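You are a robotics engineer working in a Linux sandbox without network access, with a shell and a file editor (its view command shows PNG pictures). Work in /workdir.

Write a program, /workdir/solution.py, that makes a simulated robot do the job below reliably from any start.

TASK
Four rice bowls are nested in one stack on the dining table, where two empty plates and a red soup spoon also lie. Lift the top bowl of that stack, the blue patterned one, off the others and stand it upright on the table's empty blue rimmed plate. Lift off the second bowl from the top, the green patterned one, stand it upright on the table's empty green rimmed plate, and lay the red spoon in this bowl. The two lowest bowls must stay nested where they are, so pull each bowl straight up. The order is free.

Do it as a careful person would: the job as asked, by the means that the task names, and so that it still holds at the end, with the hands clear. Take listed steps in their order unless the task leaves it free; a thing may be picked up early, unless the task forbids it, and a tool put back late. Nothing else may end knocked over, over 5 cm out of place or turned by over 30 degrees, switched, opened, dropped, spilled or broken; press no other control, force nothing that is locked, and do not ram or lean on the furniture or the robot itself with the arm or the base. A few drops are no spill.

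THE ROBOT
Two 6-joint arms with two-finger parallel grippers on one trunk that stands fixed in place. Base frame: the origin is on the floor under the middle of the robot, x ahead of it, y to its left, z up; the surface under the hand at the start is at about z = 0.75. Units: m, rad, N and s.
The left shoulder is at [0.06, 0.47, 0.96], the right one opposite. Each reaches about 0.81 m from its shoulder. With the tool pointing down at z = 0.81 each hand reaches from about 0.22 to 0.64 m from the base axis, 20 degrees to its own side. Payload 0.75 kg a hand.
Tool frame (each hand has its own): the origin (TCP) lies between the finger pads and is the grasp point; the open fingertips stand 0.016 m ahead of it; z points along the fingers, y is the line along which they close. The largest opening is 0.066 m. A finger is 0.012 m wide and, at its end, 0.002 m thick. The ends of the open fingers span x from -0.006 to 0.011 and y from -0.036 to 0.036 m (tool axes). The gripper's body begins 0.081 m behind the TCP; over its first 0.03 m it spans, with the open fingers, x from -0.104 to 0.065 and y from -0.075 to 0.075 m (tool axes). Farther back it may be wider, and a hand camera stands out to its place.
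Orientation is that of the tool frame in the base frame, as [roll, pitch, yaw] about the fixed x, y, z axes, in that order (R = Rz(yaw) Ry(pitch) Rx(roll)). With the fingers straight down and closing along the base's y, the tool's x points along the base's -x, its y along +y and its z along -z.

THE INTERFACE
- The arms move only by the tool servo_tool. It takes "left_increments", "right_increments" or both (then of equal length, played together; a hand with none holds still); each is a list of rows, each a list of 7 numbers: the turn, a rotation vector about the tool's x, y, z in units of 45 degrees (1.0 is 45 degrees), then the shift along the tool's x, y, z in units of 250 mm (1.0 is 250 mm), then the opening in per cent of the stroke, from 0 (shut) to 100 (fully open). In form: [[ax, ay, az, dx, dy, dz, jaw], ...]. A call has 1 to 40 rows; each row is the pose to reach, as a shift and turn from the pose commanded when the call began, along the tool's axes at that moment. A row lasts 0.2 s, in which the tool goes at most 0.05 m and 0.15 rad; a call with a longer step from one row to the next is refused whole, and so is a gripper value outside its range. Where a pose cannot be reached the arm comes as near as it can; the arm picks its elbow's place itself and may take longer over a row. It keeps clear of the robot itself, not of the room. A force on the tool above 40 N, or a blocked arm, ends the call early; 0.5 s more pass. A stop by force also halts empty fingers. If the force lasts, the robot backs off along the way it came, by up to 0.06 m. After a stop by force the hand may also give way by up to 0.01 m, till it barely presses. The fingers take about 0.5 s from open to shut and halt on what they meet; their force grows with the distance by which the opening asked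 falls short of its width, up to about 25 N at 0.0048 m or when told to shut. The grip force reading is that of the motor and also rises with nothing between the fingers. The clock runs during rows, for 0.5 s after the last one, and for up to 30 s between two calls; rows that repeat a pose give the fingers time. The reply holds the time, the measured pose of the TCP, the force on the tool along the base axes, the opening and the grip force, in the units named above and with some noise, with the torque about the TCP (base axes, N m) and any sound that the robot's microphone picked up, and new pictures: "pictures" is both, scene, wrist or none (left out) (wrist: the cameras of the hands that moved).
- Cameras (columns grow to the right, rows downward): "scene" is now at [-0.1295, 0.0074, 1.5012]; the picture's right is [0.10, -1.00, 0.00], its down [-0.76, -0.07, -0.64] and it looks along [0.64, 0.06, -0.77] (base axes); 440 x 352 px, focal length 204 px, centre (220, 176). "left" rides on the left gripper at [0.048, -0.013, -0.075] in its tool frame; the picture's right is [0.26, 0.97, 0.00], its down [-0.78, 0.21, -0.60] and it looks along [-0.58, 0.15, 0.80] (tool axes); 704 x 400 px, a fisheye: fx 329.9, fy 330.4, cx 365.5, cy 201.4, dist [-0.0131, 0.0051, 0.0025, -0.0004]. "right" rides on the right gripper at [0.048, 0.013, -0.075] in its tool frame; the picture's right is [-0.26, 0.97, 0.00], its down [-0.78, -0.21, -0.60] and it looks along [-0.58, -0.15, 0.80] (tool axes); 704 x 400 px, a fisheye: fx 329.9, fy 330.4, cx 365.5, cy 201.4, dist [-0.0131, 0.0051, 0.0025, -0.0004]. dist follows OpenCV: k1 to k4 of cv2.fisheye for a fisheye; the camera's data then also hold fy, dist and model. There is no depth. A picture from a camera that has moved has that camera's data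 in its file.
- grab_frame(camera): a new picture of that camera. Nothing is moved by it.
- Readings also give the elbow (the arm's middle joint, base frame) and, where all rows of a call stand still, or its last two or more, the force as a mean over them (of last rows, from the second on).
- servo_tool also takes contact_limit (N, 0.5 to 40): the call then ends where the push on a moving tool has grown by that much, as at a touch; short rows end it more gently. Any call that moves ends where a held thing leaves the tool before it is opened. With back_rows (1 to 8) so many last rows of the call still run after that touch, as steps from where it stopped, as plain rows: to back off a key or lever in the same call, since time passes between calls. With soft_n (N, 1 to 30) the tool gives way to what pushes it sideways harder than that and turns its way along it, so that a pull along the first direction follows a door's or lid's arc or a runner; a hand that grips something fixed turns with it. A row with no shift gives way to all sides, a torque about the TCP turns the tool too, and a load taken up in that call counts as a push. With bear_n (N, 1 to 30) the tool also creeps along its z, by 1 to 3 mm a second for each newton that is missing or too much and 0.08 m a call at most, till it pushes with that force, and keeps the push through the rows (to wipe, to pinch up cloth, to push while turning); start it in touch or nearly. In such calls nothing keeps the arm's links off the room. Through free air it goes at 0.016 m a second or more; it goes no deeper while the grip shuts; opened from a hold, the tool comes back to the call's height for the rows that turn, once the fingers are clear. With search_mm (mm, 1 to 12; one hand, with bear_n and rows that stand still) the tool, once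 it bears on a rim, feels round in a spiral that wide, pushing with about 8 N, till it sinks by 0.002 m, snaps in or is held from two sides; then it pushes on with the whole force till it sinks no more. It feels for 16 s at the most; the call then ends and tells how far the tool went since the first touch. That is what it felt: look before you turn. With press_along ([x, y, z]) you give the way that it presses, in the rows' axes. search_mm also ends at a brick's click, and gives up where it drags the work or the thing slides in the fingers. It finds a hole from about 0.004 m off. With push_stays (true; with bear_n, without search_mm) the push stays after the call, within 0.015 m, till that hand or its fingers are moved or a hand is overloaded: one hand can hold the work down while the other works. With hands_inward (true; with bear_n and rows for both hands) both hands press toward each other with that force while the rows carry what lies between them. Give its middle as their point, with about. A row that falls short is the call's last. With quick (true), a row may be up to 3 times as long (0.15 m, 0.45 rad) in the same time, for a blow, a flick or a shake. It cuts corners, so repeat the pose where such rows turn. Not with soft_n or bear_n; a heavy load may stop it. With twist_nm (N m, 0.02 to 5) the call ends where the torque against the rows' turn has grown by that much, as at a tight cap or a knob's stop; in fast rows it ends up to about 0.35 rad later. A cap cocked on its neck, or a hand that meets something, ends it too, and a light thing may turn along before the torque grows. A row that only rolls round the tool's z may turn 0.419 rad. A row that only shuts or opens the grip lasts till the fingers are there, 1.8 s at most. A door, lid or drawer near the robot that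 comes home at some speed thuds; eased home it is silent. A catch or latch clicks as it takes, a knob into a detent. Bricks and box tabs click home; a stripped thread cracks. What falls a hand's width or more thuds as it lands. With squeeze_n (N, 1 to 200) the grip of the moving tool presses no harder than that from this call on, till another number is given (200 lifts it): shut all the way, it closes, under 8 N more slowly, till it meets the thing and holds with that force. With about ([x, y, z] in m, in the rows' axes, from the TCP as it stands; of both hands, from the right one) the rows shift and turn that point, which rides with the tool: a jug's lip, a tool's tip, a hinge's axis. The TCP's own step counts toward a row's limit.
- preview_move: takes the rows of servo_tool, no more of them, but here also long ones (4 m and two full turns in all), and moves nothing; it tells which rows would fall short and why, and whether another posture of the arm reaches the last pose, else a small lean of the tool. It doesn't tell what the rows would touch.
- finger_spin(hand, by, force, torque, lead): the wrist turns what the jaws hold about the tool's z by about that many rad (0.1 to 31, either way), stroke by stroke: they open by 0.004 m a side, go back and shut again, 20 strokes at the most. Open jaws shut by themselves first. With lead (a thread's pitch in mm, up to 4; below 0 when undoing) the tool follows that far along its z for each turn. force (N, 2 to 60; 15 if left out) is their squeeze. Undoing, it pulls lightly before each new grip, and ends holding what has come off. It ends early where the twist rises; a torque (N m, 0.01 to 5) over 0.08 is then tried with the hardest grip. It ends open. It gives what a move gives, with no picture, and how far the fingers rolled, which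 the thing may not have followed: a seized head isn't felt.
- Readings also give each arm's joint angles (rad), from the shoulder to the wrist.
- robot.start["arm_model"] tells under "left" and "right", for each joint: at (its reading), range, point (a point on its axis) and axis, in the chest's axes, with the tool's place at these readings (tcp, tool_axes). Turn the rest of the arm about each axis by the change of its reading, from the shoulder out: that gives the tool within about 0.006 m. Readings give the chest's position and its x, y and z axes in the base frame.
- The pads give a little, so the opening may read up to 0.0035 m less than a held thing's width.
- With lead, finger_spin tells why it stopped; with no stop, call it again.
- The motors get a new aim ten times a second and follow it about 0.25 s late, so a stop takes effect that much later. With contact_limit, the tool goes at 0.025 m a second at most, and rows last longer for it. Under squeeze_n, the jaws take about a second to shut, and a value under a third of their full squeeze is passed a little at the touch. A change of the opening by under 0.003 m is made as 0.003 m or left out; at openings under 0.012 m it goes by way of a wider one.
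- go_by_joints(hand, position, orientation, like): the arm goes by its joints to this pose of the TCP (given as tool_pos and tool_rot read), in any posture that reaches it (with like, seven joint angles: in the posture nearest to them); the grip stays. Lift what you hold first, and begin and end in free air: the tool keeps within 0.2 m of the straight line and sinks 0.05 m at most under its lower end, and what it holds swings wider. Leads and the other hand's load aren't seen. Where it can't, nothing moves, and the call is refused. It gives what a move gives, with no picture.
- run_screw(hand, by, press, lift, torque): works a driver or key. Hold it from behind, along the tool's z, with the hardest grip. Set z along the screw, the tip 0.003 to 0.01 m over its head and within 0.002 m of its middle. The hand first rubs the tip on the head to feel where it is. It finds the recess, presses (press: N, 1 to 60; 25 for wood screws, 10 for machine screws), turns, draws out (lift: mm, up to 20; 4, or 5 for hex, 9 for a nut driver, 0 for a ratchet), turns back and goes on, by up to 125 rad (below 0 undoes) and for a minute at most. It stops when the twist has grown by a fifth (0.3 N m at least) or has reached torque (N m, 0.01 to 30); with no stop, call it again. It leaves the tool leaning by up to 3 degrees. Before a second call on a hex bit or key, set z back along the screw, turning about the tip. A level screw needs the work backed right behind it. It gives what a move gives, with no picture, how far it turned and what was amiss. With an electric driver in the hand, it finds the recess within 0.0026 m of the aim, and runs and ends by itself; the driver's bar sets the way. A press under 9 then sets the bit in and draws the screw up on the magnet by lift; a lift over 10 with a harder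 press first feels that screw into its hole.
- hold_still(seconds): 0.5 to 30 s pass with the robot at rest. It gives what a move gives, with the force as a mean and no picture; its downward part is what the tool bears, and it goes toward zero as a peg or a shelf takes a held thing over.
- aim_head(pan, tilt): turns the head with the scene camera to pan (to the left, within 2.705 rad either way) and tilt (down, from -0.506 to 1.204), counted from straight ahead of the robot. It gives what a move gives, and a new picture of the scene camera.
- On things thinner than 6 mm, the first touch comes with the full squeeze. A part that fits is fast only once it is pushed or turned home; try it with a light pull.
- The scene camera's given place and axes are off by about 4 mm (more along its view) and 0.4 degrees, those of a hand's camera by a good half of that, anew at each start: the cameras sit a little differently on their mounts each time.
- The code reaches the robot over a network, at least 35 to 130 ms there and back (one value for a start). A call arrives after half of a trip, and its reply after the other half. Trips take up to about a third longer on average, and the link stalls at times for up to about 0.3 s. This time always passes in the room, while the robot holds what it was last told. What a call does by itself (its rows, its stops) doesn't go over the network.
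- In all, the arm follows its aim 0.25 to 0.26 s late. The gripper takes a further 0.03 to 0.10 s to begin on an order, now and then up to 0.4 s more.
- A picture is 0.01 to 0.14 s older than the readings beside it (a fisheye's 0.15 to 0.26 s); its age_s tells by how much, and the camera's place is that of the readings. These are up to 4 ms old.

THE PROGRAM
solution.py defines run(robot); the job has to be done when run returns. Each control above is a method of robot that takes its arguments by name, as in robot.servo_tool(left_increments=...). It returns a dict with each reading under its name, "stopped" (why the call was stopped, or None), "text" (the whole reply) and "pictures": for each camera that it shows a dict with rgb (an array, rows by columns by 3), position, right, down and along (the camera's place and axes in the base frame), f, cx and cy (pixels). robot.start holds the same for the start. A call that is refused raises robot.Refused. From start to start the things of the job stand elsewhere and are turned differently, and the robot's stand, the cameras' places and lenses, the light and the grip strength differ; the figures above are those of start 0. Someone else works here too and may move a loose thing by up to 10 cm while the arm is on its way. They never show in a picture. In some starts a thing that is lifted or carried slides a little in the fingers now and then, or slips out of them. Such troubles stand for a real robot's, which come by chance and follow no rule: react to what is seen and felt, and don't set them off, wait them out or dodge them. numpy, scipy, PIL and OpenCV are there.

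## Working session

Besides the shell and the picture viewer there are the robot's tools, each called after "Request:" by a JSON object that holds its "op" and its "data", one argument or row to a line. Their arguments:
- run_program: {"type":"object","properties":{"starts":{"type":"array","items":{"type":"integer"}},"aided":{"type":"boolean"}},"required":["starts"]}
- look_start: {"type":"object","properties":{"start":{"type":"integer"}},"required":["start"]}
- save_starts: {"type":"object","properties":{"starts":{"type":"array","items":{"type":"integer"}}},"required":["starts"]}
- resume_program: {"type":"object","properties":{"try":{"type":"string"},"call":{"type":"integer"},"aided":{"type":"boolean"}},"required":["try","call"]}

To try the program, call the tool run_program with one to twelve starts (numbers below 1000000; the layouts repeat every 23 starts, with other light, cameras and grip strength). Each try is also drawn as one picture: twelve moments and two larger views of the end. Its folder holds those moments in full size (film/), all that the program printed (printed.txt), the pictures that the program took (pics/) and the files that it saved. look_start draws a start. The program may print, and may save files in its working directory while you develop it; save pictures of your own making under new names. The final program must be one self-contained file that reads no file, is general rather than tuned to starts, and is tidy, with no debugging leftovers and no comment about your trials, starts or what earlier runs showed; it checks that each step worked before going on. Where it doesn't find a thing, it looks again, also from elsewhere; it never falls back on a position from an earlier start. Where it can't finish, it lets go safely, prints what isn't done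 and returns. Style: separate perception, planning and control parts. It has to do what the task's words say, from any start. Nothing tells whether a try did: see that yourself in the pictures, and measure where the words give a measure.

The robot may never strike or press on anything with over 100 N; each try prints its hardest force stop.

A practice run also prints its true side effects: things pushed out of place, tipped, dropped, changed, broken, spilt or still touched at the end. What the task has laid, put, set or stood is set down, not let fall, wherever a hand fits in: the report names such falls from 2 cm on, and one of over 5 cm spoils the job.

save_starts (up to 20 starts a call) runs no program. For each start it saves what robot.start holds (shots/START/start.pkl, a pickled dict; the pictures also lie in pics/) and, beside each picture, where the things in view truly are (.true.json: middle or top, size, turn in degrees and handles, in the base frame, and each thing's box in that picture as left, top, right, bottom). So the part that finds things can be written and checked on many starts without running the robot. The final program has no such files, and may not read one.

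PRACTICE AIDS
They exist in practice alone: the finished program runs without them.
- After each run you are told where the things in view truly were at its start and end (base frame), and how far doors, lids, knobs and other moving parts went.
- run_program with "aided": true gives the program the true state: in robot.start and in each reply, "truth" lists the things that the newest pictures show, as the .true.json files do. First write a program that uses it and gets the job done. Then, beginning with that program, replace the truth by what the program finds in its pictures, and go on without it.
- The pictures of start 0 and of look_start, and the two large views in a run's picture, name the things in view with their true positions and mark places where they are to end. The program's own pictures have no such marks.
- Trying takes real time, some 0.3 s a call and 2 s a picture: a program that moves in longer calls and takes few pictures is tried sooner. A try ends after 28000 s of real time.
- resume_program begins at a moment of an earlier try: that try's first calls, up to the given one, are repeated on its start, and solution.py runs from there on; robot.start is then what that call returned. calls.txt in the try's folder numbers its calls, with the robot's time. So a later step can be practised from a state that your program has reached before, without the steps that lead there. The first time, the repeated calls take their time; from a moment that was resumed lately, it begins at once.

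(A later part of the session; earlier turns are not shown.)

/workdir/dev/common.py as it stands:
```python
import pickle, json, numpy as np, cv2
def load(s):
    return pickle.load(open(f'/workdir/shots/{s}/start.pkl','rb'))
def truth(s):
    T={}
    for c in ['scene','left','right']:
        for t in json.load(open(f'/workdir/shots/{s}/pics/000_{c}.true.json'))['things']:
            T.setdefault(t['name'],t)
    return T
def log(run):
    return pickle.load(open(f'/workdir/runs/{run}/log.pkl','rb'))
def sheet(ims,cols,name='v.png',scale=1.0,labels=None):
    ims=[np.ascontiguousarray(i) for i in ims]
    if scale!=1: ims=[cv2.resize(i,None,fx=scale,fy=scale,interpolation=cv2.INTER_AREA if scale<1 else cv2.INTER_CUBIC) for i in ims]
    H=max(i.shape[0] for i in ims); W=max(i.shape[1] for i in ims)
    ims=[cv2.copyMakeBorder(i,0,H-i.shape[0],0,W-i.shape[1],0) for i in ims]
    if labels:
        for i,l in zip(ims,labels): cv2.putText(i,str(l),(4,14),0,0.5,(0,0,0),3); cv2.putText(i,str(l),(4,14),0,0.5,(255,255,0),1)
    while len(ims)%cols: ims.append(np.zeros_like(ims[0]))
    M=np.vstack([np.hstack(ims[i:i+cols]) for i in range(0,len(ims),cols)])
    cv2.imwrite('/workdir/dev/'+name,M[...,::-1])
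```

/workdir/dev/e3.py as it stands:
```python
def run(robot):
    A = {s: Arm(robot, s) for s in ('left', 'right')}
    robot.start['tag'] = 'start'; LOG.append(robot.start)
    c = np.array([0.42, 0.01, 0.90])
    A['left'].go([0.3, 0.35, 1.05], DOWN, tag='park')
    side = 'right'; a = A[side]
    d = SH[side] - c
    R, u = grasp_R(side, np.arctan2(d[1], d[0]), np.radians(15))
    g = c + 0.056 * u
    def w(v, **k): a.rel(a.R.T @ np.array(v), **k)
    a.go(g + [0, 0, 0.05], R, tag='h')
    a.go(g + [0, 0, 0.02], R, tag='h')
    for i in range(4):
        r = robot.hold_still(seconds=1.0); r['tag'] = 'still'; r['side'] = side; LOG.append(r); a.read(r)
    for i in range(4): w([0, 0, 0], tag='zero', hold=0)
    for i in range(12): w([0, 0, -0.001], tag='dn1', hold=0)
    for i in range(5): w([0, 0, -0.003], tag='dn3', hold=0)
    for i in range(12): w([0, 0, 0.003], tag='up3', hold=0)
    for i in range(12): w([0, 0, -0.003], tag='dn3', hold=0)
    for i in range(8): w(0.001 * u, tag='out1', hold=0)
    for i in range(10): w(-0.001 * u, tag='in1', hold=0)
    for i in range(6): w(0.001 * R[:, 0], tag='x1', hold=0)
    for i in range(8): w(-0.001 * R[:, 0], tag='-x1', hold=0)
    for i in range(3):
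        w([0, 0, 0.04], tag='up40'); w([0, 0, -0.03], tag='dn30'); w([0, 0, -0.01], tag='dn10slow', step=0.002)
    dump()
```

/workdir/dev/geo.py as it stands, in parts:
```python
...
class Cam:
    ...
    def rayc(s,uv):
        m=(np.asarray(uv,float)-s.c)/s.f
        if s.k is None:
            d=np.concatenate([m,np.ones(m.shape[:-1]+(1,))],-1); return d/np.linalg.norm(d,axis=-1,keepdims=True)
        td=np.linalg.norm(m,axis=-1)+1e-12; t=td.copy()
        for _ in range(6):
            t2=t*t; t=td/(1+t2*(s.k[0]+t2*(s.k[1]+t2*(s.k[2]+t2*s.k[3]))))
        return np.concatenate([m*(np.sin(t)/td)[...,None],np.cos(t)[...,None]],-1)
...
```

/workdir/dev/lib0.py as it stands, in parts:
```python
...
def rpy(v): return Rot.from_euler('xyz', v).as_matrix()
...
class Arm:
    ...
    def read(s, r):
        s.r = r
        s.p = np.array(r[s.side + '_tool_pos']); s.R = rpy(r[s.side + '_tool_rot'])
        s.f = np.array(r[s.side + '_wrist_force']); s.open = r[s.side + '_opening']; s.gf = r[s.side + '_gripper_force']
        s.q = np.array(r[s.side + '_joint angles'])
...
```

```bash
cd /workdir/dev && cat > a4.py <<'E'
from common import *; from geo import *; from kin import *
np.set_printoptions(precision=1,suppress=True,linewidth=220)
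def track(L,side):
    st=L[0]; K=Kin(st,side)
    pc=np.array(st[side+'_tool_pos']); Rc=rpy(st[side+'_tool_rot']); out=[]
    for r in L[1:]:
        if r['side']!=side: continue
        if 'rows' in r:
            w=np.array(r['rows'][-1]); pc=pc+Rc@w[3:6]*0.25; Rc=Rc@rv(w[:3]*np.pi/4)
        qr=np.array(r[side+'_joint angles'])[J6]
        q=K.ik(np.array(r[side+'_tool_pos']),rpy(r[side+'_tool_rot']),qr); qc=K.ik(pc,Rc,q); J=K.fk(q)[2]
        out.append((r['tag'],q,qc,J,np.r_[r[side+'_wrist_force'],r[side+'_wrist_torque']],qr))
    return out
if __name__=='__main__':
    O=track(log('006_start0'),'right'); qp=O[0][1]
    for i,(t,q,qc,J,F,qr) in enumerate(O):
        if i%2==0 or i>80: print(t.ljust(8),'q',(q-O[1][1])*1e3,'e',(qc-q)*1e3,'tau',np.round(J.T@F*100).astype(int),'F',F[:3],np.round(F[3:]*100).astype(int))
E
python3 a4.py
```

```text
h        q [  0.4 -31.7 -80.2  -0.2  97.8   0.5] e [ 1.8 12.6  6.6  0.1 -3.4 -0.3] tau [ -62 -302 -285  -12  -81    3] F [3.5 2.8 6.2] [-24  28  -1]
still    q [ 0.2  1.1 -0.2 -0.1  1.1  0.2] e [ 3.8 16.6 -4.7  0.1  3.7 -0.5] tau [ -27 -295 -296  -10  -91   -4] F [3.5 3.7 5.7] [-28  22   4]
still    q [ 0.9  1.6  2.4 -0.3 -0.   1. ] e [ 3.1 16.1 -7.4  0.4  4.9 -1.3] tau [ -43 -216 -177  -12  -36    0] F [1.9 1.2 4.3] [-20  17   0]
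zero     q [ 1.9  3.1  3.  -2.8 -0.1  2.8] e [ 2.1 14.6 -7.9  2.9  4.9 -3. ] tau [   8 -172 -106    2    1   -3] F [0.1 0.3 3.6] [-19  16   3]
zero     q [ 2.1  2.4  4.1 -2.9 -0.6  3. ] e [ 1.9 15.3 -9.1  3.   5.4 -3.2] tau [ -74 -154  -90  -22    3    0] F [ 1.1 -0.8  3.2] [-15  13   0]
dn1      q [ 2.3  2.6  5.2 -2.9 -1.8  3.2] e [ 1.7 16.1 -8.3  3.   3.9 -3.4] tau [  10 -170  -78    3   20   -3] F [-0.6 -0.6  3.6] [-16  15   4]
dn1      q [ 1.9  7.   4.1 -0.6 -5.   2.1] e [ 2.1 13.7 -3.6  0.6  1.5 -2.3] tau [ -27 -134    8   -6   80   -1] F [-1.5 -2.9  3.4] [-26  24   2]
dn1      q [  2.    8.2   8.   -0.6 -13.2   2.3] e [ 2.  14.4 -3.9  0.7  4.1 -2.5] tau [  -6 -230 -102    3   32    1] F [-0.6 -1.   5. ] [-25  26   1]
dn1      q [  1.9  10.    6.8  -0.6 -14.8   2.1] e [ 2.1 14.5  0.8  0.7  0.2 -2.3] tau [ -29 -328 -295  -10  -79   -3] F [3.  3.  6.3] [-27  22   3]
dn1      q [  2.2  13.3   9.5  -0.7 -20.9   2.5] e [ 1.8 13.3  1.6  0.8  0.7 -2.7] tau [-106 -240 -148  -29   -4   -1] F [ 1.8 -0.9  4.9] [-19  21   2]
dn1      q [  1.9  12.4  15.3  -0.6 -27.7   2.1] e [ 2.1 16.3 -0.8  0.7  2.1 -2.3] tau [ -50 -356 -373  -12 -126    2] F [4.7 4.8 6.6] [-28  24  -2]
dn3      q [  2.4  16.5  19.8  -0.7 -36.3   2.7] e [ 1.6 16.4  1.5  0.8 -0.3 -2.9] tau [ -13 -327 -315   -4  -92   -2] F [3.3 3.9 6.2] [-29  25   3]
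dn3      q [  3.9  22.4  33.1  -1.2 -57.5   4.3] e [ 0.1 17.  -2.1  1.3  4.6 -4.6] tau [  -2 -334 -335    8 -108    3] F [3.4 4.5 6.1] [-21  26  -1]
dn3      q [  4.   28.2  45.2  -1.2 -75.4   4.5] e [-0.  18.  -4.9  1.4  6.4 -4.8] tau [ -18 -345 -320   -1  -91    4] F [3.1 3.7 6.4] [-27  23  -4]
up3      q [  4.1  29.1  44.2  -1.2 -64.3   4.6] e [ -0.1  10.3 -13.2   1.3  11.4  -4.9] tau [ 32  51 249  12 146   1] F [-6.  -7.  -0.4] [ 28 -19  -1]
up3      q [  4.4  28.8  40.4  -1.2 -48.3   4.9] e [ -0.4   3.7 -18.7   1.3  11.5  -5.1] tau [ 19 281 483   7 238   1] F [ -8.  -10.1  -4.2] [ 26 -19  -1]
up3      q [  4.5  28.7  33.2  -1.2 -31.9   5. ] e [ -0.5  -2.9 -20.8   1.3  11.2  -5.3] tau [ 49 344 416  14 165  -1] F [-5.9 -6.4 -5.9] [ 24 -19   1]
up3      q [  4.5  28.   28.4  -1.2 -19.4   5. ] e [ -0.5  -8.7 -25.5   1.3  14.8  -5.2] tau [-23 402 406  -6 133   0] F [-3.8 -5.8 -7.3] [ 28 -20   0]
up3      q [ 4.1 28.8 14.7 -1.1 -1.4  4.5] e [ -0.1 -16.  -21.6   1.1  13.2  -4.7] tau [ 13 468 415  11 114   2] F [-3.6 -4.4 -8.7] [ 32 -15   0]
up3      q [ 4.2 27.9  3.7 -1.1 14.4  4.7] e [ -0.2 -21.3 -20.8   1.1  13.7  -4.8] tau [ 26 406 330  12  73  -2] F [-2.6 -2.8 -7.8] [ 32 -16   4]
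dn3      q [ 4.1 26.4  3.5 -1.1  7.1  4.5] e [ -0.1 -13.5 -10.6   1.1   4.7  -4.7] tau [  54   13 -327   21 -232    2] F [ 7.7 12.  -1. ] [-30  27  -1]
dn3      q [ 3.9 27.2  2.3 -1.1 -4.5  4.4] e [ 0.1 -8.   0.6  1.2 -0.  -4.6] tau [ -31 -182 -425   -6 -235    5] F [ 8.3 10.3  2.6] [-26  21  -5]
dn3      q [  3.9  27.2   9.1  -1.1 -20.2   4.3] e [ 0.1 -1.6  3.7  1.2 -0.6 -4.6] tau [ -23 -177 -379   -4 -200   -3] F [7.3 8.9 2.7] [-25  27   5]
dn3      q [  4.2  26.2  22.4  -1.2 -39.6   4.7] e [-0.2  5.9  0.1  1.3  2.5 -4.9] tau [  13 -287 -426    9 -191    5] F [6.1 8.7 4.8] [-29  25  -5]
dn3      q [  4.   26.4  31.1  -1.2 -55.5   4.5] e [-0.  12.5  0.9  1.3  2.2 -4.8] tau [ -14 -352 -363   -1 -120    3] F [4.  5.  6.4] [-28  23  -3]
dn3      q [  3.9  32.1  39.5  -1.2 -69.6   4.4] e [ 0.1 13.6  1.7  1.3  0.2 -4.7] tau [ -26 -207 -151   -4  -14    6] F [1.2 1.  4.3] [-30  22  -6]
out1     q [  4.1  32.9  52.4  -1.2 -76.3   4.6] e [-0.1  6.1  0.4  1.3  2.  -4.9] tau [ -32 -213 -350   -8 -159    2] F [6.  7.1 3.4] [-30  23  -2]
out1     q [  4.5  31.7  63.5  -3.7 -83.3   5.9] e [-0.6  0.6  0.9  3.8  4.1 -6.3] tau [ -23 -168 -397   -6 -209    2] F [7.6 9.5 2.1] [-29  22  -2]
out1     q [  4.7  32.2  77.6  -3.7 -88.8   6.2] e [-0.8 -6.4 -1.7  3.9  4.7 -6.6] tau [  17 -178 -510    6 -287    2] F [ 9.5 13.3  1.6] [-30  23  -2]
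out1     q [  5.   32.5  86.7  -3.8 -91.2   6.5] e [ -1.  -13.2   0.6   3.9   2.2  -6.9] tau [ -38 -124 -525   -9 -316    1] F [11.4 14.1  0.2] [-28  24  -1]
in1      q [  4.9  31.9  88.1  -3.7 -92.    6.4] e [ -0.9  -6.1 -12.2   3.9   7.9  -6.8] tau [-65 113 -13 -18 -45  -1] F [ 3.   1.9 -2.5] [-4  7  2]
in1      q [  4.9  31.3  87.7  -3.8 -93.    6.5] e [ -1.    1.1 -23.4   3.9  13.9  -6.8] tau [-15 270 400   1 178   5] F [-5.6 -7.8 -4.1] [ 23 -15  -5]
in1      q [  4.3  31.6  71.2  -3.6 -85.7   5.7] e [ -0.3   7.4 -18.4   3.8  11.6  -6. ] tau [ 44 293 606  15 318  -1] F [-11.  -13.4  -3.6] [ 29 -19   2]
in1      q [  4.4  31.   63.4  -3.7 -82.4   5.8] e [ -0.4  14.7 -22.4   3.8  13.3  -6.1] tau [-33 246 633  -4 360   2] F [-11.2 -16.   -2.4] [ 27 -13   0]
in1      q [  5.1  35.5  47.6  -3.9 -74.1   6.5] e [ -1.1  16.9 -18.3   4.   10.   -6.8] tau [ 14 200 627  13 375   6] F [-12.6 -16.3  -1.5] [ 28 -14  -4]
x1       q [  5.3  36.2  45.6  -3.9 -72.8   6.7] e [  2.8  16.1 -16.3   2.8   8.7  -2.4] tau [-58 127 456 -13 283   1] F [ -8.3 -12.9  -0.6] [15 -6  0]
x1       q [  7.8  37.6  43.5  -2.4 -72.1   8.9] e [  4.2  14.7 -14.2   0.1   8.1   0. ] tau [-57  66 360 -10 233   1] F [ -6.9 -11.1   0.2] [19 -4  1]
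x1       q [ 13.9  37.   44.9  -4.2 -74.9  15.8] e [  2.2  15.4 -15.8   0.8  10.9  -2.3] tau [-34 -15 168  -4 126  -1] F [-3.7 -6.2  1.1] [11  3  3]
-x1      q [ 14.1  37.4  43.8  -4.3 -74.2  16.1] e [ -2.1  14.9 -14.6   2.1  10.2  -7.2] tau [  4  42 301   6 194   2] F [-6.8 -9.1  0.3] [ 21 -11  -1]
-x1      q [ 11.9  37.2  43.6  -6.  -73.7  14.3] e [ -3.8  15.2 -14.3   4.9   9.7 -10. ] tau [-23 -33 104  -7  87   2] F [-2.7 -4.3  1.2] [ 3 -4 -2]
-x1      q [  6.2  37.3  44.4  -4.2 -74.7   7.9] e [ -2.2  15.  -15.1   4.4  10.6  -8.1] tau [-17  37 304 -11 197  -2] F [-6.7 -9.5  0.4] [ 16 -21   0]
-x1      q [  3.7  38.3  42.4  -3.4 -73.6   4.9] e [ -1.7  14.1 -13.1   4.2   9.6  -7.5] tau [ 87  82 331  22 206   0] F [-8.2 -8.2 -0.3] [ 10 -16  -2]
-x1      q [  1.   38.8  42.1  -2.6 -73.9   1.9] e [ -1.1  13.6 -12.8   3.9   9.9  -6.8] tau [ 18  28 286   1 191  -1] F [-6.9 -8.6  0.6] [ 12 -16   0]
up40     q [  1.1  32.6 -19.6  -2.5  33.9   1.9] e [ -1.3 -20.6 -20.8   3.7  11.9  -6.7] tau [ 33 462 363   9  78   2] F [-2.8 -2.6 -8.8] [ 24 -23  -3]
dn30     q [  0.6  33.2  11.7  -3.1 -39.9   3.7] e [-0.7 11.9 -5.   4.3  5.7 -8.5] tau [  27 -274 -349    6 -140    1] F [4.3 6.6 4.8] [-31  19  -2]
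dn10slow q [  0.6  41.2  22.3  -3.1 -63.5   3.7] e [-0.7 15.2 -0.1  4.4  2.5 -8.6] tau [  46 -342 -311    8  -84   -5] F [2.2 4.2 6.4] [-34  21   4]
up40     q [  1.2  41.5 -30.   -2.5  37.5   2. ] e [ -1.4 -24.2 -19.3   3.7  12.1  -6.7] tau [-10 454 349  -4  69   2] F [-2.  -2.9 -8.7] [ 28 -24  -2]
dn30     q [  0.6  40.5   6.7  -3.  -38.3   3.6] e [-0.6  9.8 -9.2  4.3  8.  -8.4] tau [  45 -290 -404   10 -174    0] F [5.2 8.3 4.9] [-34  20  -1]
dn10slow q [  0.3  44.7  12.7  -1.8 -57.4   2.9] e [-0.3 17.   0.2  3.1  0.4 -7.8] tau [  39 -299 -285    7  -85   -1] F [2.2 4.1 5.5] [-29  16   0]
up40     q [  0.7  44.2 -37.3  -2.4  42.2   1.4] e [ -0.8 -21.2 -21.7   3.6  11.5  -6. ] tau [ 23 484 379   4  84  -2] F [-2.7 -2.9 -9.1] [ 23 -22   1]
dn30     q [  0.9  44.   -7.6  -3.1 -31.4   3.9] e [-0.8 11.8 -4.4  4.4  5.1 -8.6] tau [ -12 -307 -383   -7 -156    0] F [5.3 6.7 5.3] [-31  19  -1]
dn10slow q [  0.6  51.2   2.4  -3.1 -53.6   3.7] e [-0.5 15.7  1.3  4.4  0.6 -8.4] tau [   4 -335 -321    0  -98    1] F [3.1 4.3 6.1] [-30  20  -2]
```

```bash
cd /workdir/dev && python3 -c "
from common import *
L=log('005_start13'); ims=[]
for r in L:
    if r.get('side')=='right' and r['tag'] in('jaw40','jaw0','jaw100'):
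        im=r['pictures']['right']['rgb']; ims.append((255*(im/255.)**0.6).astype(np.uint8))
ims.append(cv2.resize(ims[2][80:280,200:552],None,fx=2,fy=2,interpolation=cv2.INTER_CUBIC))
sheet(ims,2,scale=1.3)
"
```

```text
(no output)
```

View /workdir/dev/v.png

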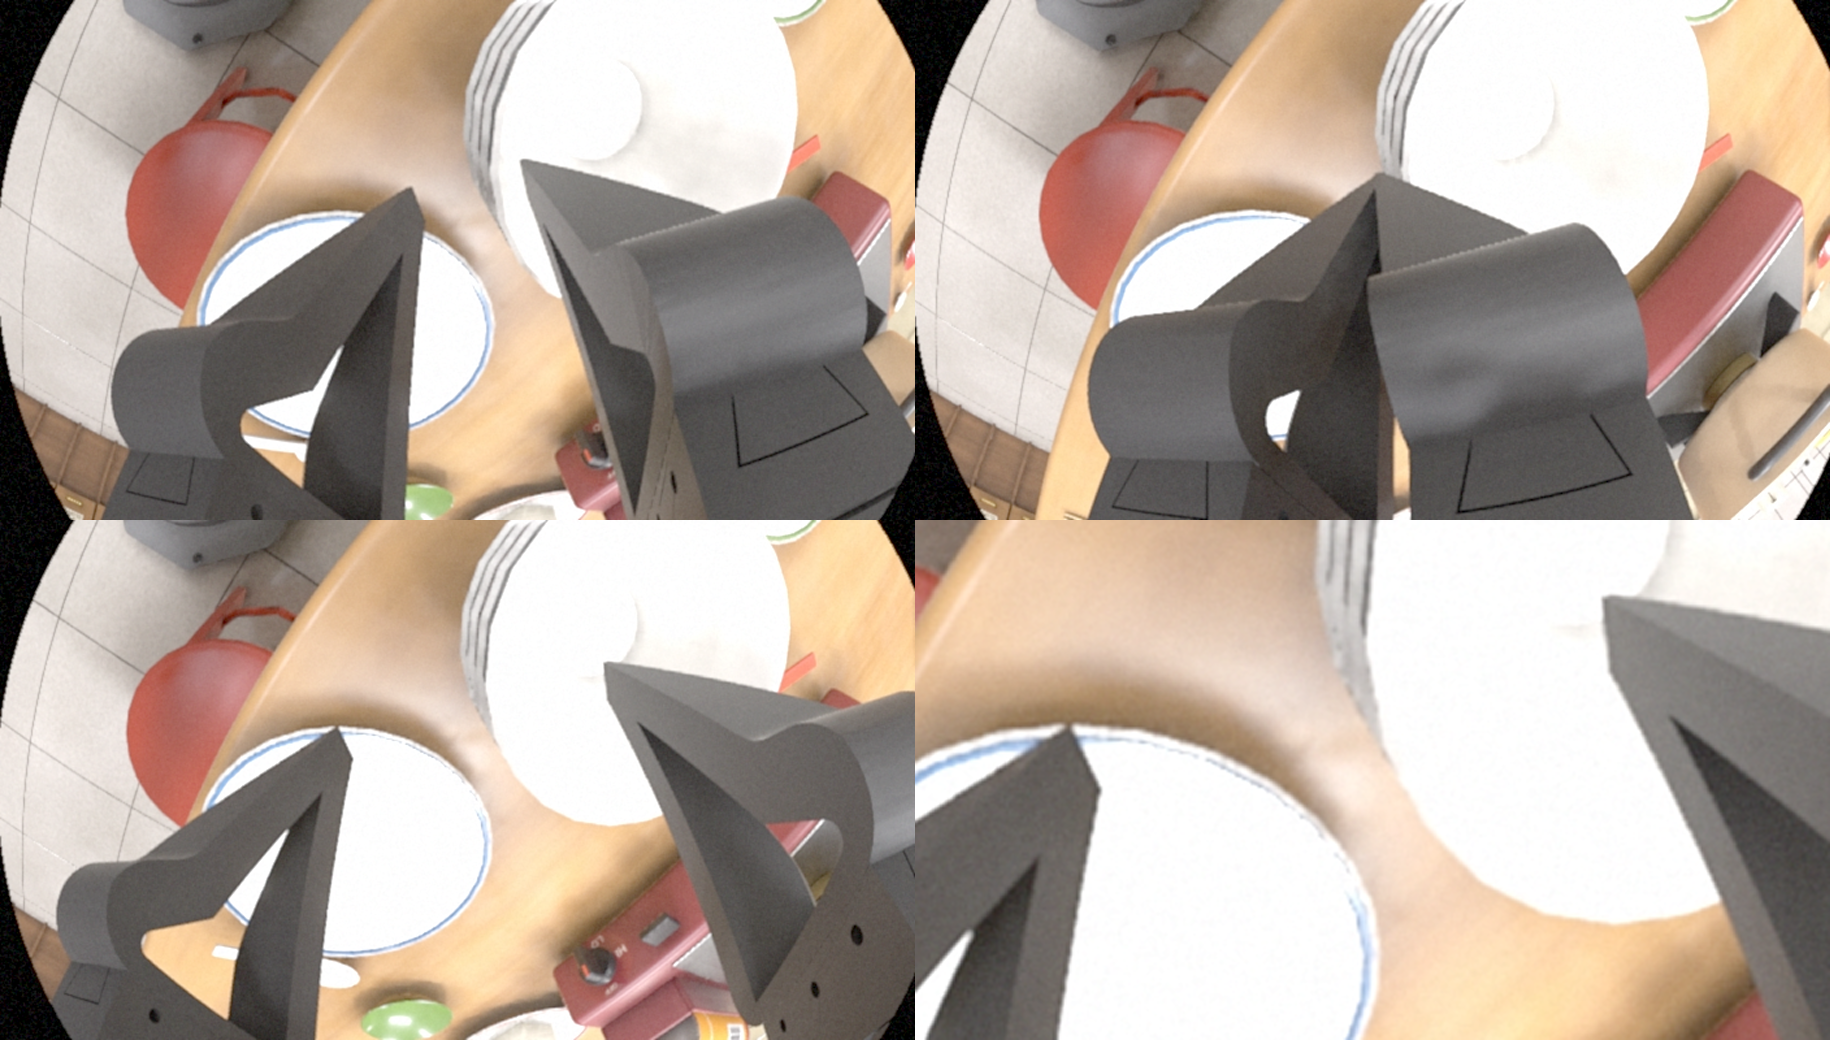

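```bash
cd /workdir/dev && cat > fing.py <<'E'
from common import *; from geo import *
np.set_printoptions(precision=2,suppress=True,linewidth=200)
NOM={'a':[(165,224),(259,160),(271,183),(250,340)],'b':[(600,135),(466,109),(467,138),(540,305)]}
def seg(V,p,q,t0,t1,inside,W):
    p=np.array(p,float);q=np.array(q,float); t=np.linspace(t0,t1,30)[:,None]; uv=p+(q-p)*t
    n=np.array([(q-p)[1],-(q-p)[0]]); n/=np.linalg.norm(n); n*=np.sign(n@(p-inside))
    o=np.arange(-W-2,W+2.01,0.25); S=uv[:,None]+n*o[None,:,None]
    g=gaussian_filter1d(map_coordinates(V,[S[...,1],S[...,0]],order=1),3,axis=1,order=1); g[:,:8]=0; g[:,-8:]=0
    i=g.argmax(1); return (uv+n*o[i][:,None])
def plane(cam,pts):
    d=cam.rayc(pts); w=np.ones(len(d))
    for _ in range(10):
        n=np.linalg.svd(d*w[:,None])[2][-1]; r=d@n*330; w=1/np.sqrt(1+(r/0.4)**2)
    return n
def corners(p,side):
    cam=Cam(p); V=np.sqrt(cam.rgb.max(2).astype(np.float32)); out=[]
    for k,P in NOM.items():
        P=np.array(P,float)
        if side=='left': P[:,0]=731-P[:,0]
        for W in (10,4):
            ins=(P[0]+P[3]+2*P[1])/4
            N=[plane(cam,seg(V,P[1],P[0],.06,.8,ins,W)),plane(cam,seg(V,P[1],P[2],.2,.8,ins,W)),plane(cam,seg(V,P[2],P[3],.06,.8,ins,W))]
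            C=[np.cross(N[0],N[1]),np.cross(N[1],N[2])]; C=[c*np.sign(c[2])/np.linalg.norm(c) for c in C]
            e=[cam.rayc(P[0]),cam.rayc(P[3])]; e=[e[0]-N[0]*(e[0]@N[0]),e[1]-N[2]*(e[1]@N[2])]
            D=np.array([e[0],C[0],C[1],e[1]]); P=cam.pix(D)
        out.append(D)
    return np.vstack(out),cam
if __name__=='__main__':
  for side in ['right','left']:
    A=[];U=[]
    for s in range(40):
        d=load(s); D,cam=corners(d['pictures'][side],side)
        R=rpy(d[side+'_tool_rot']); p=np.array(d[side+'_tool_pos'])
        o=R.T@(cam.pos-p); Rc=R.T@cam.R; A.append(D@Rc.T); U.append(cam.pix(D))
    print(side,'cam in tool',o*1e3,'\n',np.round(Rc.T,4).tolist())
    A=np.array(A); U=np.array(U); print(np.median(U,0).round(1).tolist(),U.std(0).round(1).tolist())
    m=np.median(A,0); sg=1 if side=='right' else -1
    for i in range(8):
        y=(-0.033 if i<4 else 0.033)*sg
        print(i,(o+m[i]*(y-o[1])/m[i][1])*1e3, 'at z=16:',(o+m[i]*(0.016-o[2])/m[i][2])*1e3)
    sep=np.linalg.norm(U[:,2]-U[:,6],axis=1); print('sep',sep.mean(),sep.std())
  # triangulate by jaw motion
  for s in (0,2,13,22):
    L=log(f'005_start{s}')
    for side in ['right','left']:
      r=[r for r in L if r.get('side')==side and r['tag']=='jaw100'][0]; D,cam=corners(r['pictures'][side],side); D0,_=corners(L[0]['pictures'][side],side)
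      print(s,side,(cam.pix(D)-cam.pix(D0))[[1,2,5,6]].round(1).tolist())
E
python3 fing.py
```

```text
right cam in tool [ 48.6   12.59 -74.3 ] 
 [[-0.2547, 0.967, -0.0026], [-0.7754, -0.2059, -0.597], [-0.5778, -0.15, 0.8023]]
[[162.3, 219.7], [259.6, 156.1], [271.9, 181.0], [247.9, 339.6], [600.6, 130.8], [466.2, 105.5], [469.0, 135.0], [542.7, 303.8]] [[2.2, 3.5], [5.2, 4.1], [6.0, 26.5], [4.9, 1.1], [1.8, 6.7], [7.8, 4.5], [6.8, 12.2], [6.2, 2.4]]
0 [ 24.9  -33.   -33.53] at z=16: [ -3.89 -88.38  16.  ]
1 [  9.73 -33.    16.15] at z=16: [  9.8  -32.92  16.  ]
2 [ -0.37 -33.    16.24] at z=16: [ -0.24 -32.88  16.  ]
3 [-11.59 -33.   -36.72] at z=16: [-96.03 -96.96  16.  ]
4 [ 32.55  33.   -48.51] at z=16: [-7.57 84.05 16.  ]
5 [10.6  33.   15.36] at z=16: [10.33 33.15 16.  ]
6 [ 0.28 33.   16.25] at z=16: [ 0.41 32.94 16.  ]
7 [ -6.66  33.   -42.25] at z=16: [-107.11   70.1    16.  ]
sep 204.6599230366158 18.06835532851027
left cam in tool [ 48.02 -13.43 -74.48] 
 [[0.2568, 0.9665, -0.0015], [-0.7747, 0.2049, -0.5982], [-0.5778, 0.1548, 0.8014]]
[[568.3, 220.3], [469.4, 154.5], [457.3, 179.9], [481.6, 339.9], [130.7, 133.1], [264.8, 106.2], [261.4, 135.9], [187.3, 303.4]] [[2.8, 4.3], [4.6, 5.1], [3.8, 5.1], [4.9, 0.7], [2.0, 7.5], [4.8, 5.3], [8.3, 19.2], [6.2, 2.2]]
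0 [ 23.77  33.   -32.95] at z=16: [-4.81 87.73 16.  ]
1 [ 8.1  33.   19.23] at z=16: [ 9.47 31.4  16.  ]
2 [-2.5  33.   19.52] at z=16: [-0.6  31.26 16.  ]
3 [-14.11  33.   -35.82] at z=16: [-97.4   95.25  16.  ]
4 [ 32.4  -33.   -49.76] at z=16: [ -9.18 -85.07  16.  ]
5 [ 11.32 -33.    11.35] at z=16: [  9.33 -34.06  16.  ]
6 [  1.88 -33.    11.09] at z=16: [ -0.76 -34.12  16.  ]
7 [ -4.29 -33.   -44.09] at z=16: [-107.74  -71.7    16.  ]
sep 203.15118680145133 7.023832015988752
0 right [[0.5, -0.2], [-0.2, 0.0], [-0.3, -0.4], [-0.3, -0.2]]
0 left [[-0.1, -0.2], [0.0, -0.8], [0.0, -0.3], [-0.1, 0.1]]
2 right [[0.3, 0.3], [0.2, -1.1], [-1.3, -0.3], [0.0, 1.4]]
2 left [[-0.6, -0.6], [-0.3, -0.3], [0.0, 2.7], [0.4, 0.6]]
13 right [[0.4, -0.2], [-0.4, 0.3], [-0.0, -0.1], [-0.1, -0.8]]
13 left [[0.6, -2.3], [-0.1, 0.1], [2.1, -9.1], [-4.5, 24.1]]
22 right [[0.9, -0.1], [0.2, 0.8], [-1.3, -0.1], [0.0, 0.9]]
22 left [[0.2, 0.0], [-0.1, -0.2], [0.1, -0.1], [0.0, -0.3]]
```

```bash
cd /workdir/dev && cat > fing2.py <<'E'
from fing import *
for side in ['right','left']:
    O=[];V=[];X=[]
    for s in range(40):
        d=load(s); D,cam=corners(d['pictures'][side],side)
        R=rpy(d[side+'_tool_rot']); p=np.array(d[side+'_tool_pos'])
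        o=R.T@(cam.pos-p); Rc=R.T@cam.R; O.append(o); V.append(Rot.from_matrix(Rc).as_rotvec())
        sg=1 if side=='right' else -1
        P=np.array([[.010,-.033*sg,.016],[.010,.033*sg,.016]])
        f=lambda t:(cam.pix((P-o-t)@Rc)-cam.pix(D[[1,5]])).ravel()
        r=least_squares(f,np.zeros(3),x_scale=.001); X.append(np.r_[r.x*1e3,np.abs(r.fun).max()])
    O=np.array(O)*1e3; X=np.array(X); print(side,O.mean(0),O.std(0),np.degrees(np.std(V,0)))
    print(' fit',np.median(X,0),X.std(0)); print(np.c_[O,X][:8])
L=log('005_start0')
for r in L[2:9]:
    cam=Cam(r['pictures']['right']); R=rpy(r['right_tool_rot']); print(R.T@(cam.pos-r['right_tool_pos'])*1e3, r['pictures']['right']['age_s'])
E
python3 fing2.py
```

```text
right [ 47.83  12.62 -74.4 ] [0.57 0.5  0.19] [0.07 0.06 0.06]
 fit [ 0.79  0.14 -0.04  0.6 ] [1.6  2.04 2.78 2.61]
[[ 48.25  13.04 -74.24   1.3    0.4    0.36   0.57]
 [ 47.58  12.09 -74.54   1.19   0.01   1.32   0.28]
 [ 48.18  13.08 -74.61   1.17   0.54  -1.75   0.73]
 [ 47.1   13.14 -74.39   3.92   2.08  -2.49   0.15]
 [ 48.13  12.51 -74.26  -0.27  -0.2    1.96   0.61]
 [ 48.43  12.88 -74.55  -0.36   2.72  -1.96   1.03]
 [ 47.38  12.67 -74.76   0.12  -0.93   0.61   0.19]
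 [ 47.42  13.08 -74.22   0.83  -2.54   0.36   0.25]]
left [ 47.75 -12.76 -74.25] [0.63 0.66 0.2 ] [0.07 0.06 0.08]
 fit [ 0.83  0.43 -0.36  0.57] [1.64 1.5  1.95 2.32]
[[ 48.73 -12.59 -74.3    1.64   0.54  -2.32   0.77]
 [ 47.08 -12.99 -74.37   2.75   1.04  -3.22   0.35]
 [ 49.03 -13.   -73.63  -1.86   1.68  -5.55   4.01]
 [ 47.83 -11.89 -74.6    0.84   0.32  -1.63   0.86]
 [ 48.03 -13.24 -74.28   1.76  -0.    -4.54   0.44]
 [ 48.2  -13.14 -73.98   0.76   1.02  -0.16   0.1 ]
 [ 47.33 -11.94 -74.38   0.11  -1.     0.16   0.19]
 [ 48.18 -11.89 -74.09   1.66  -0.46  -1.78   0.78]]
[ 48.34  12.9  -74.32] 0.192
[ 48.57  12.48 -74.38] 0.201
[ 48.21  12.52 -74.46] 0.2
[ 48.68  12.81 -74.31] 0.2
[ 48.83  12.76 -74.19] 0.201
[ 48.51  12.81 -74.2 ] 0.201
[ 48.49  12.83 -74.14] 0.201
```

```bash
cd /workdir/dev && cat > fing3.py <<'E'
from common import *; from geo import *
from scipy.sparse import lil_matrix
np.set_printoptions(precision=2,suppress=True,linewidth=200)
def model(m,half=0.033):
    A=np.array([m[0],half,.016]);B=np.array([m[1],half,.016]);C=np.array([m[2],half+m[3],-.03]);E0=np.array([m[4],half+m[5],.016]);E1=np.array([m[6],half+m[7],-.02])
    P=[];T=[]
    for p,q,t0,t1,n in ((A,B,.25,.75,8),(B,C,.06,1,24),(E1,E0,0,.92,24)):
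        t=np.linspace(t0,t1,n)[:,None]; P.append(p+(q-p)*t); T.append(np.tile((q-p)/np.linalg.norm(q-p),(n,1)))
    P=np.vstack(P);T=np.vstack(T); M=np.array([1,-1,1])
    return np.vstack([P,P*M]),np.vstack([T,-T*M])
m=np.array([.0092,-.0005,-.008,0,.0092,.001,.018,.012])
D=[]
for s in range(40):
    d=load(s)
    for side in ('right','left'):
        cam=Cam(d['pictures'][side]); R=rpy(d[side+'_tool_rot']); sg=1 if side=='right' else -1
        D.append(dict(cam=cam,o=np.array([.0478,.0127*sg,-.0743]),Rc=R.T@cam.R,V=np.sqrt(cam.rgb.max(2).astype(np.float32)),x=np.zeros(4),half=d[side+'_opening']/2))
def obs(d,m,W):
    P,T=model(m); c=d['cam']; uv=c.pix((P-d['o']-d['x'][:3])@d['Rc']); t=c.pix((P+1e-4*T-d['o']-d['x'][:3])@d['Rc'])-uv
    n=np.c_[-t[:,1],t[:,0]]; n/=np.linalg.norm(n,axis=1,keepdims=True); n*=SG
    o=np.arange(-W-2,W+2.01,0.25); S=uv[:,None]+n[:,None]*o[None,:,None]
    g=gaussian_filter1d(map_coordinates(d['V'],[S[...,1],S[...,0]],order=1),3,axis=1,order=1); g[:,:8]=0; g[:,-8:]=0
    i=g.argmax(1); d['Q']=uv+n*o[i][:,None]; d['N']=n; d['w']=(g.max(1)>0.15)*1.0
def res(d,m,x):
    return (np.sum((d['cam'].pix((model(m)[0]-d['o']-x[:3])@d['Rc'])-d['Q'])*d['N'],1)-x[3])*d['w']
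SG=1
obs(D[0],m,10)
if (D[0]['N'][10]@[-1,0])<0: SG=-1
print('SG',SG)
for W in (16,12,8,5,3,3):
    for d in D:
        obs(d,m,W); d['x']=least_squares(lambda x:np.r_[res(d,m,x),x[:3]/.003,x[3]/.5],d['x'],loss='cauchy',f_scale=max(.4,W/8),x_scale=[.001]*3+[1]).x
    n=len(D); k=112+4
    def f(v):
        return np.concatenate([np.r_[res(d,v[:8],v[8+4*i:12+4*i]),v[8+4*i:11+4*i]/.003,v[11+4*i]/.5] for i,d in enumerate(D)]+[v[8:].reshape(n,4).mean(0)*[1e5,1e5,1e5,0]])
    S=lil_matrix((n*k+4,8+4*n)); S[:n*k,:8]=1
    for i in range(n): S[i*k:(i+1)*k,8+4*i:12+4*i]=1
    def g(v): return np.concatenate([res(d,v,d['x']) for d in D])
    for it in range(6):
        mu=np.mean([d['x'][:3] for d in D],0)
        for d in D: d['x'][:3]-=mu
        m=least_squares(g,m,loss='cauchy',f_scale=max(.4,W/8),x_scale=.001).x
        for d in D: d['x']=least_squares(lambda x:np.r_[res(d,m,x),x[:3]/.003,x[3]/.5],d['x'],loss='cauchy',f_scale=max(.4,W/8),x_scale=[.001]*3+[1]).x
    X=np.array([d['x'] for d in D]); print(W,m*1e3,'mean',X.mean(0)*[1e3,1e3,1e3,1],'sd',X.std(0)*[1e3,1e3,1e3,1],'res',np.median(np.abs(g(m))))
print(np.array([np.median(np.abs(res(d,m,d['x']))) for d in D]))
print((X*[1e3,1e3,1e3,1])[:10])
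for i in (0,1): print(np.round(np.mean([d['Rc'] for d in D[i::2]],0).T,4).tolist())
ims=[]
for d in D[:4]:
    im=d['cam'].rgb.copy()
    for p in d['cam'].pix((model(m)[0]-d['o']-d['x'][:3])@d['Rc']): cv2.circle(im,tuple(int(round(v*8)) for v in p),8,(255,0,255),-1,cv2.LINE_AA,3)
    ims.append(im[60:330,100:630])
sheet(ims,2,scale=1.3)
E
time python3 fing3.py
```

```text
SG 1
16 [ 2.16 12.01 -4.14  2.63  3.97 -3.58 11.97 15.46] mean [ -0.15   0.16   0.8  -19.6 ] sd [1.6  2.46 2.11 1.59] res 0.305263741789604
12 [  9.87   9.36   1.29   1.42  15.51 -32.76   9.84  25.69] mean [ 0.23  0.1   0.89 -3.17] sd [ 6.35  1.84 10.25  6.43] res 0.0
8 [ 19.72  11.45  -0.58   2.63  10.07 -24.74  14.04   7.07] mean [ 0.01  0.    0.12 -2.86] sd [ 6.23  2.29 10.33  5.91] res 0.0
5 [ 61.18  10.18  -8.23   6.53   9.67 -24.68  12.85   9.22] mean [-0.04 -0.25  0.17  0.11] sd [ 5.85  2.39 11.49  1.86] res 0.0
3 [ 32.11   9.71 -13.04   9.03   9.52 -24.19  13.49   6.45] mean [-0.16 -0.27  0.34  0.01] sd [ 5.75  2.61 10.86  0.02] res 0.0
3 [ 27.28  10.73 -15.31   9.67   9.69 -23.86  14.14   4.08] mean [-0.07 -0.24  0.3  -0.01] sd [ 5.8   2.58 10.8   0.2 ] res 0.0
[0. 0. 0. 0. 0. 0. 0. 0. 0. 0. 0. 0. 0. 0. 0. 0. 0. 0. 0. 0. 0. 0. 0. 0. 0. 0. 0. 0. 0. 0. 0. 0. 0. 0. 0. 0. 0. 0. 0. 0. 0. 0. 0. 0. 0. 0. 0. 0. 0. 0. 0. 0. 0. 0. 0. 0. 0. 0. 0. 0. 0. 0. 0. 0. 0. 0.
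 0. 0. 0. 0. 0. 0. 0. 0. 0. 0. 0. 0. 0. 0.]
[[ -0.31  -0.66   0.25   0.01]
 [  3.93   0.13  -0.05  -0.  ]
 [  1.61   0.21   0.6    0.01]
 [  3.36   0.21  -0.62  -0.01]
 [  0.08   1.66 -32.73  -0.05]
 [ -5.93  -0.65  -0.14   0.01]
 [  0.03  -0.03  -0.01  -0.  ]
 [ -5.69  -2.78   3.89   0.02]
 [  1.99  -0.1    8.9   -0.01]
 [  3.99  -1.03   0.43   0.03]]
[[-0.2559, 0.9667, -0.0001], [-0.7756, -0.2054, -0.5968], [-0.577, -0.1527, 0.8024]]
[[0.2559, 0.9667, -0.0], [-0.7757, 0.2053, -0.5968], [-0.5769, 0.1527, 0.8024]]
real	0m54.516s
user	1m24.949s
sys	0m0.253s
```

View /workdir/dev/v.png

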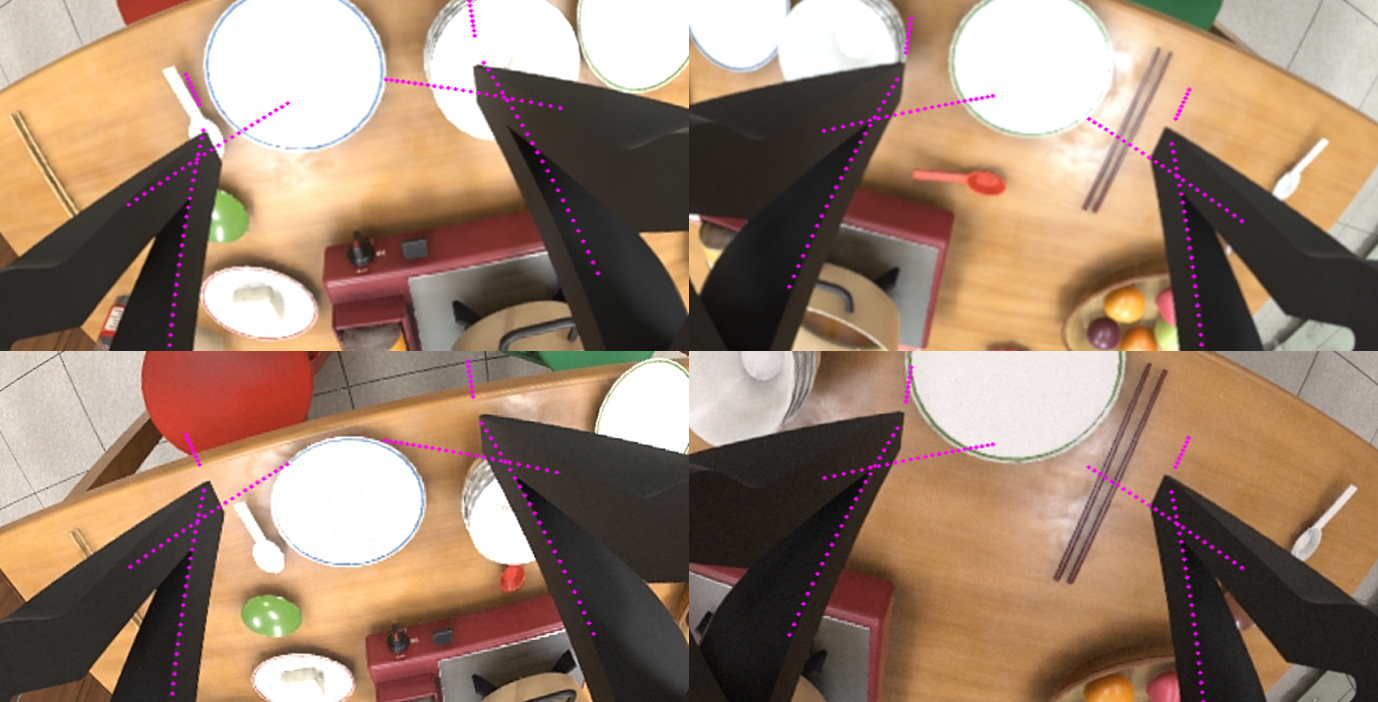

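```bash
cd /workdir/dev && python3 - <<'E'
import re
s=open('fing3.py').read()
s=s.replace("SG=1\nobs","""c=D[0]['cam']; Rc=D[0]['Rc']; o=D[0]['o']
def pl(p,q):
    n=np.cross(Rc@c.rayc(p),Rc@c.rayc(q)); return n,n@o
def tri(a,b,z):
    n1,d1=pl(*a); n2,d2=pl(*b); n1=n1*[1,-1,1]
    return np.linalg.solve([n1[:2],n2[:2]],[d1-n1[2]*z,d2-n2[2]*z])
back=(((162.3,219.7),(259.6,156.1)),((600.6,130.8),(466.2,105.5))); far=(((271.9,181.0),(247.9,339.6)),((469.0,135.0),(542.7,303.8)))
e0=tri(*back,.016); e1=tri(*back,-.02); f=tri(*far,-.03); print(e0*1e3,e1*1e3,f*1e3,tri(*far,.016)*1e3)
m=np.array([.0098,0,f[0],f[1]-.033,e0[0],e0[1]-.033,e1[0],e1[1]-.033])
SG=1\nobs""")
s=s.replace("-x[3])*d['w']","-0.8*np.tanh(x[3]))*d['w']").replace("x[3]/.5]","x[3]]")
s=s.replace("for W in (16,12,8,5,3,3)","for W in (14,8,5,3,3)").replace("range(6)","range(3)")
s=s.replace("obs(D[0],m,10)\nif (D[0]['N'][10]@[-1,0])<0","obs(D[0],m,10)\nprint(D[0]['N'][[3,10,40,59,66,96]])\nif (D[0]['N'][10]@[-1,0])<0")
open('fing3.py','w').write(s)
E
OMP_NUM_THREADS=1 python3 fing3.py
```

```text
[ 7.88 37.18] [14.87 53.05] [-17.29  37.03] [-2.93 33.9 ]
[[-0.99  0.12]
 [-0.89  0.45]
 [ 0.19 -0.98]
 [ 0.9  -0.43]
 [ 0.99  0.17]
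 [-0.56 -0.83]]
SG 1
14 [ 25.45  -0.83 -16.97   4.3    8.66   2.94  16.13  17.77] mean [ 0.04  0.16 -0.29 -0.15] sd [1.74 1.48 1.79 0.22] res 0.22919650615462456
8 [-30.47  -1.02 -16.87   4.16   8.81   2.73  16.24  17.6 ] mean [-0.01  0.15  0.03  0.01] sd [1.73 1.51 1.91 0.35] res 0.19087509038430076
5 [-16.84  -0.95 -16.47   3.97   8.85   2.49  16.24  17.51] mean [-0.01  0.15  0.04 -0.15] sd [1.73 1.51 2.01 0.89] res 0.16222691062464045
3 [-42.78  -0.92 -16.04   3.73   8.9    2.29  16.25  17.46] mean [-0.01  0.16  0.04 -0.16] sd [1.74 1.52 2.14 0.98] res 0.15841499455659763
3 [ -6.48  -0.89 -15.9    3.66   8.92   2.19  16.29  17.33] mean [-0.01  0.15  0.03 -0.16] sd [1.73 1.52 2.03 0.95] res 0.16137758220760912
[0.21 0.21 0.11 0.03 0.35 0.15 0.14 0.17 0.15 0.08 0.26 0.16 0.14 0.17 0.08 0.22 0.14 0.23 0.15 0.21 0.32 0.19 0.13 0.05 0.13 0.11 0.16 0.15 0.2  0.26 0.31 0.19 0.08 0.14 0.18 0.09 0.14 0.14 0.01
 0.16 0.13 0.14 0.19 0.15 0.17 0.21 0.16 0.11 0.25 0.16 0.15 0.15 0.03 0.22 0.15 0.08 0.26 0.15 0.21 0.21 0.16 0.14 0.2  0.02 0.13 0.19 0.2  0.18 0.2  0.17 0.36 0.22 0.09 0.23 0.12 0.24 0.2  0.18
 0.25 0.18]
[[ 1.08  0.48  1.41 -0.6 ]
 [ 2.11  0.76 -2.75  0.53]
 [ 0.35 -0.57  1.97 -0.52]
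 [ 1.26  0.84 -1.67 -0.76]
 [ 1.36  0.69 -3.12  0.8 ]
 [-0.14  1.35 -4.1   0.12]
 [ 2.6   2.54 -2.08 -0.06]
 [ 0.32  1.39 -2.47  1.14]
 [-0.35 -0.58  1.95  0.26]
 [ 1.27 -0.47 -3.47 -0.32]]
[[-0.2559, 0.9667, -0.0001], [-0.7756, -0.2054, -0.5968], [-0.577, -0.1527, 0.8024]]
[[0.2559, 0.9667, -0.0], [-0.7757, 0.2053, -0.5968], [-0.5769, 0.1527, 0.8024]]
```

```bash
cd /workdir/dev && sed -i 's/A=np.array(\[m\[0\],half,.016\])/A=np.array([.009,half,.016])/' fing3.py && OMP_NUM_THREADS=1 python3 fing3.py | tail -19 | head -17
```

```text
8 [  9.8   -1.57 -17.9    4.48   8.93   3.2   16.31  18.03] mean [ 0.08  0.15 -0.37  1.88] sd [1.74 1.49 1.91 0.24] res 0.30262531991947184
5 [  9.8   -1.61 -17.83   4.44   8.97   3.09  16.32  18.04] mean [ 0.05  0.15 -0.23  2.03] sd [1.74 1.49 1.91 0.32] res 0.2556809231795657
3 [  9.8   -1.6  -17.4    4.21   9.06   2.81  16.37  17.93] mean [ 0.03  0.15 -0.15  2.15] sd [1.73 1.5  1.9  0.25] res 0.23275098167268093
3 [  9.8   -1.58 -17.21   4.1    9.08   2.73  16.42  17.76] mean [ 0.03  0.15 -0.15  2.15] sd [1.73 1.5  1.89 0.24] res 0.242371165283695
[0.23 0.29 0.21 0.23 0.29 0.21 0.19 0.29 0.25 0.2  0.31 0.26 0.25 0.26 0.21 0.22 0.35 0.21 0.22 0.27 0.48 0.23 0.24 0.21 0.3  0.24 0.21 0.29 0.26 0.43 0.51 0.27 0.2  0.24 0.28 0.21 0.26 0.25 0.23
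 0.24 0.29 0.33 0.21 0.25 0.31 0.32 0.22 0.23 0.33 0.17 0.24 0.48 0.22 0.28 0.22 0.21 0.28 0.24 0.35 0.23 0.25 0.2  0.2  0.21 0.22 0.18 0.2  0.24 0.24 0.24 0.33 0.28 0.2  0.21 0.21 0.32 0.34 0.41
 0.3  0.22]
[[ 1.23  0.67  0.64  2.42]
 [ 2.01  0.66 -2.11  2.36]
 [ 0.5  -0.41  1.33  2.08]
 [ 1.46  0.64 -2.69  2.16]
 [ 1.2   0.78 -2.16  2.06]
 [-0.17  1.24 -3.83  2.17]
 [ 2.69  2.74 -2.27  2.24]
 [ 0.19  1.27 -1.45  2.34]
 [-0.39 -0.49  2.36  2.44]
 [ 1.4  -0.64 -4.03  2.08]]
```

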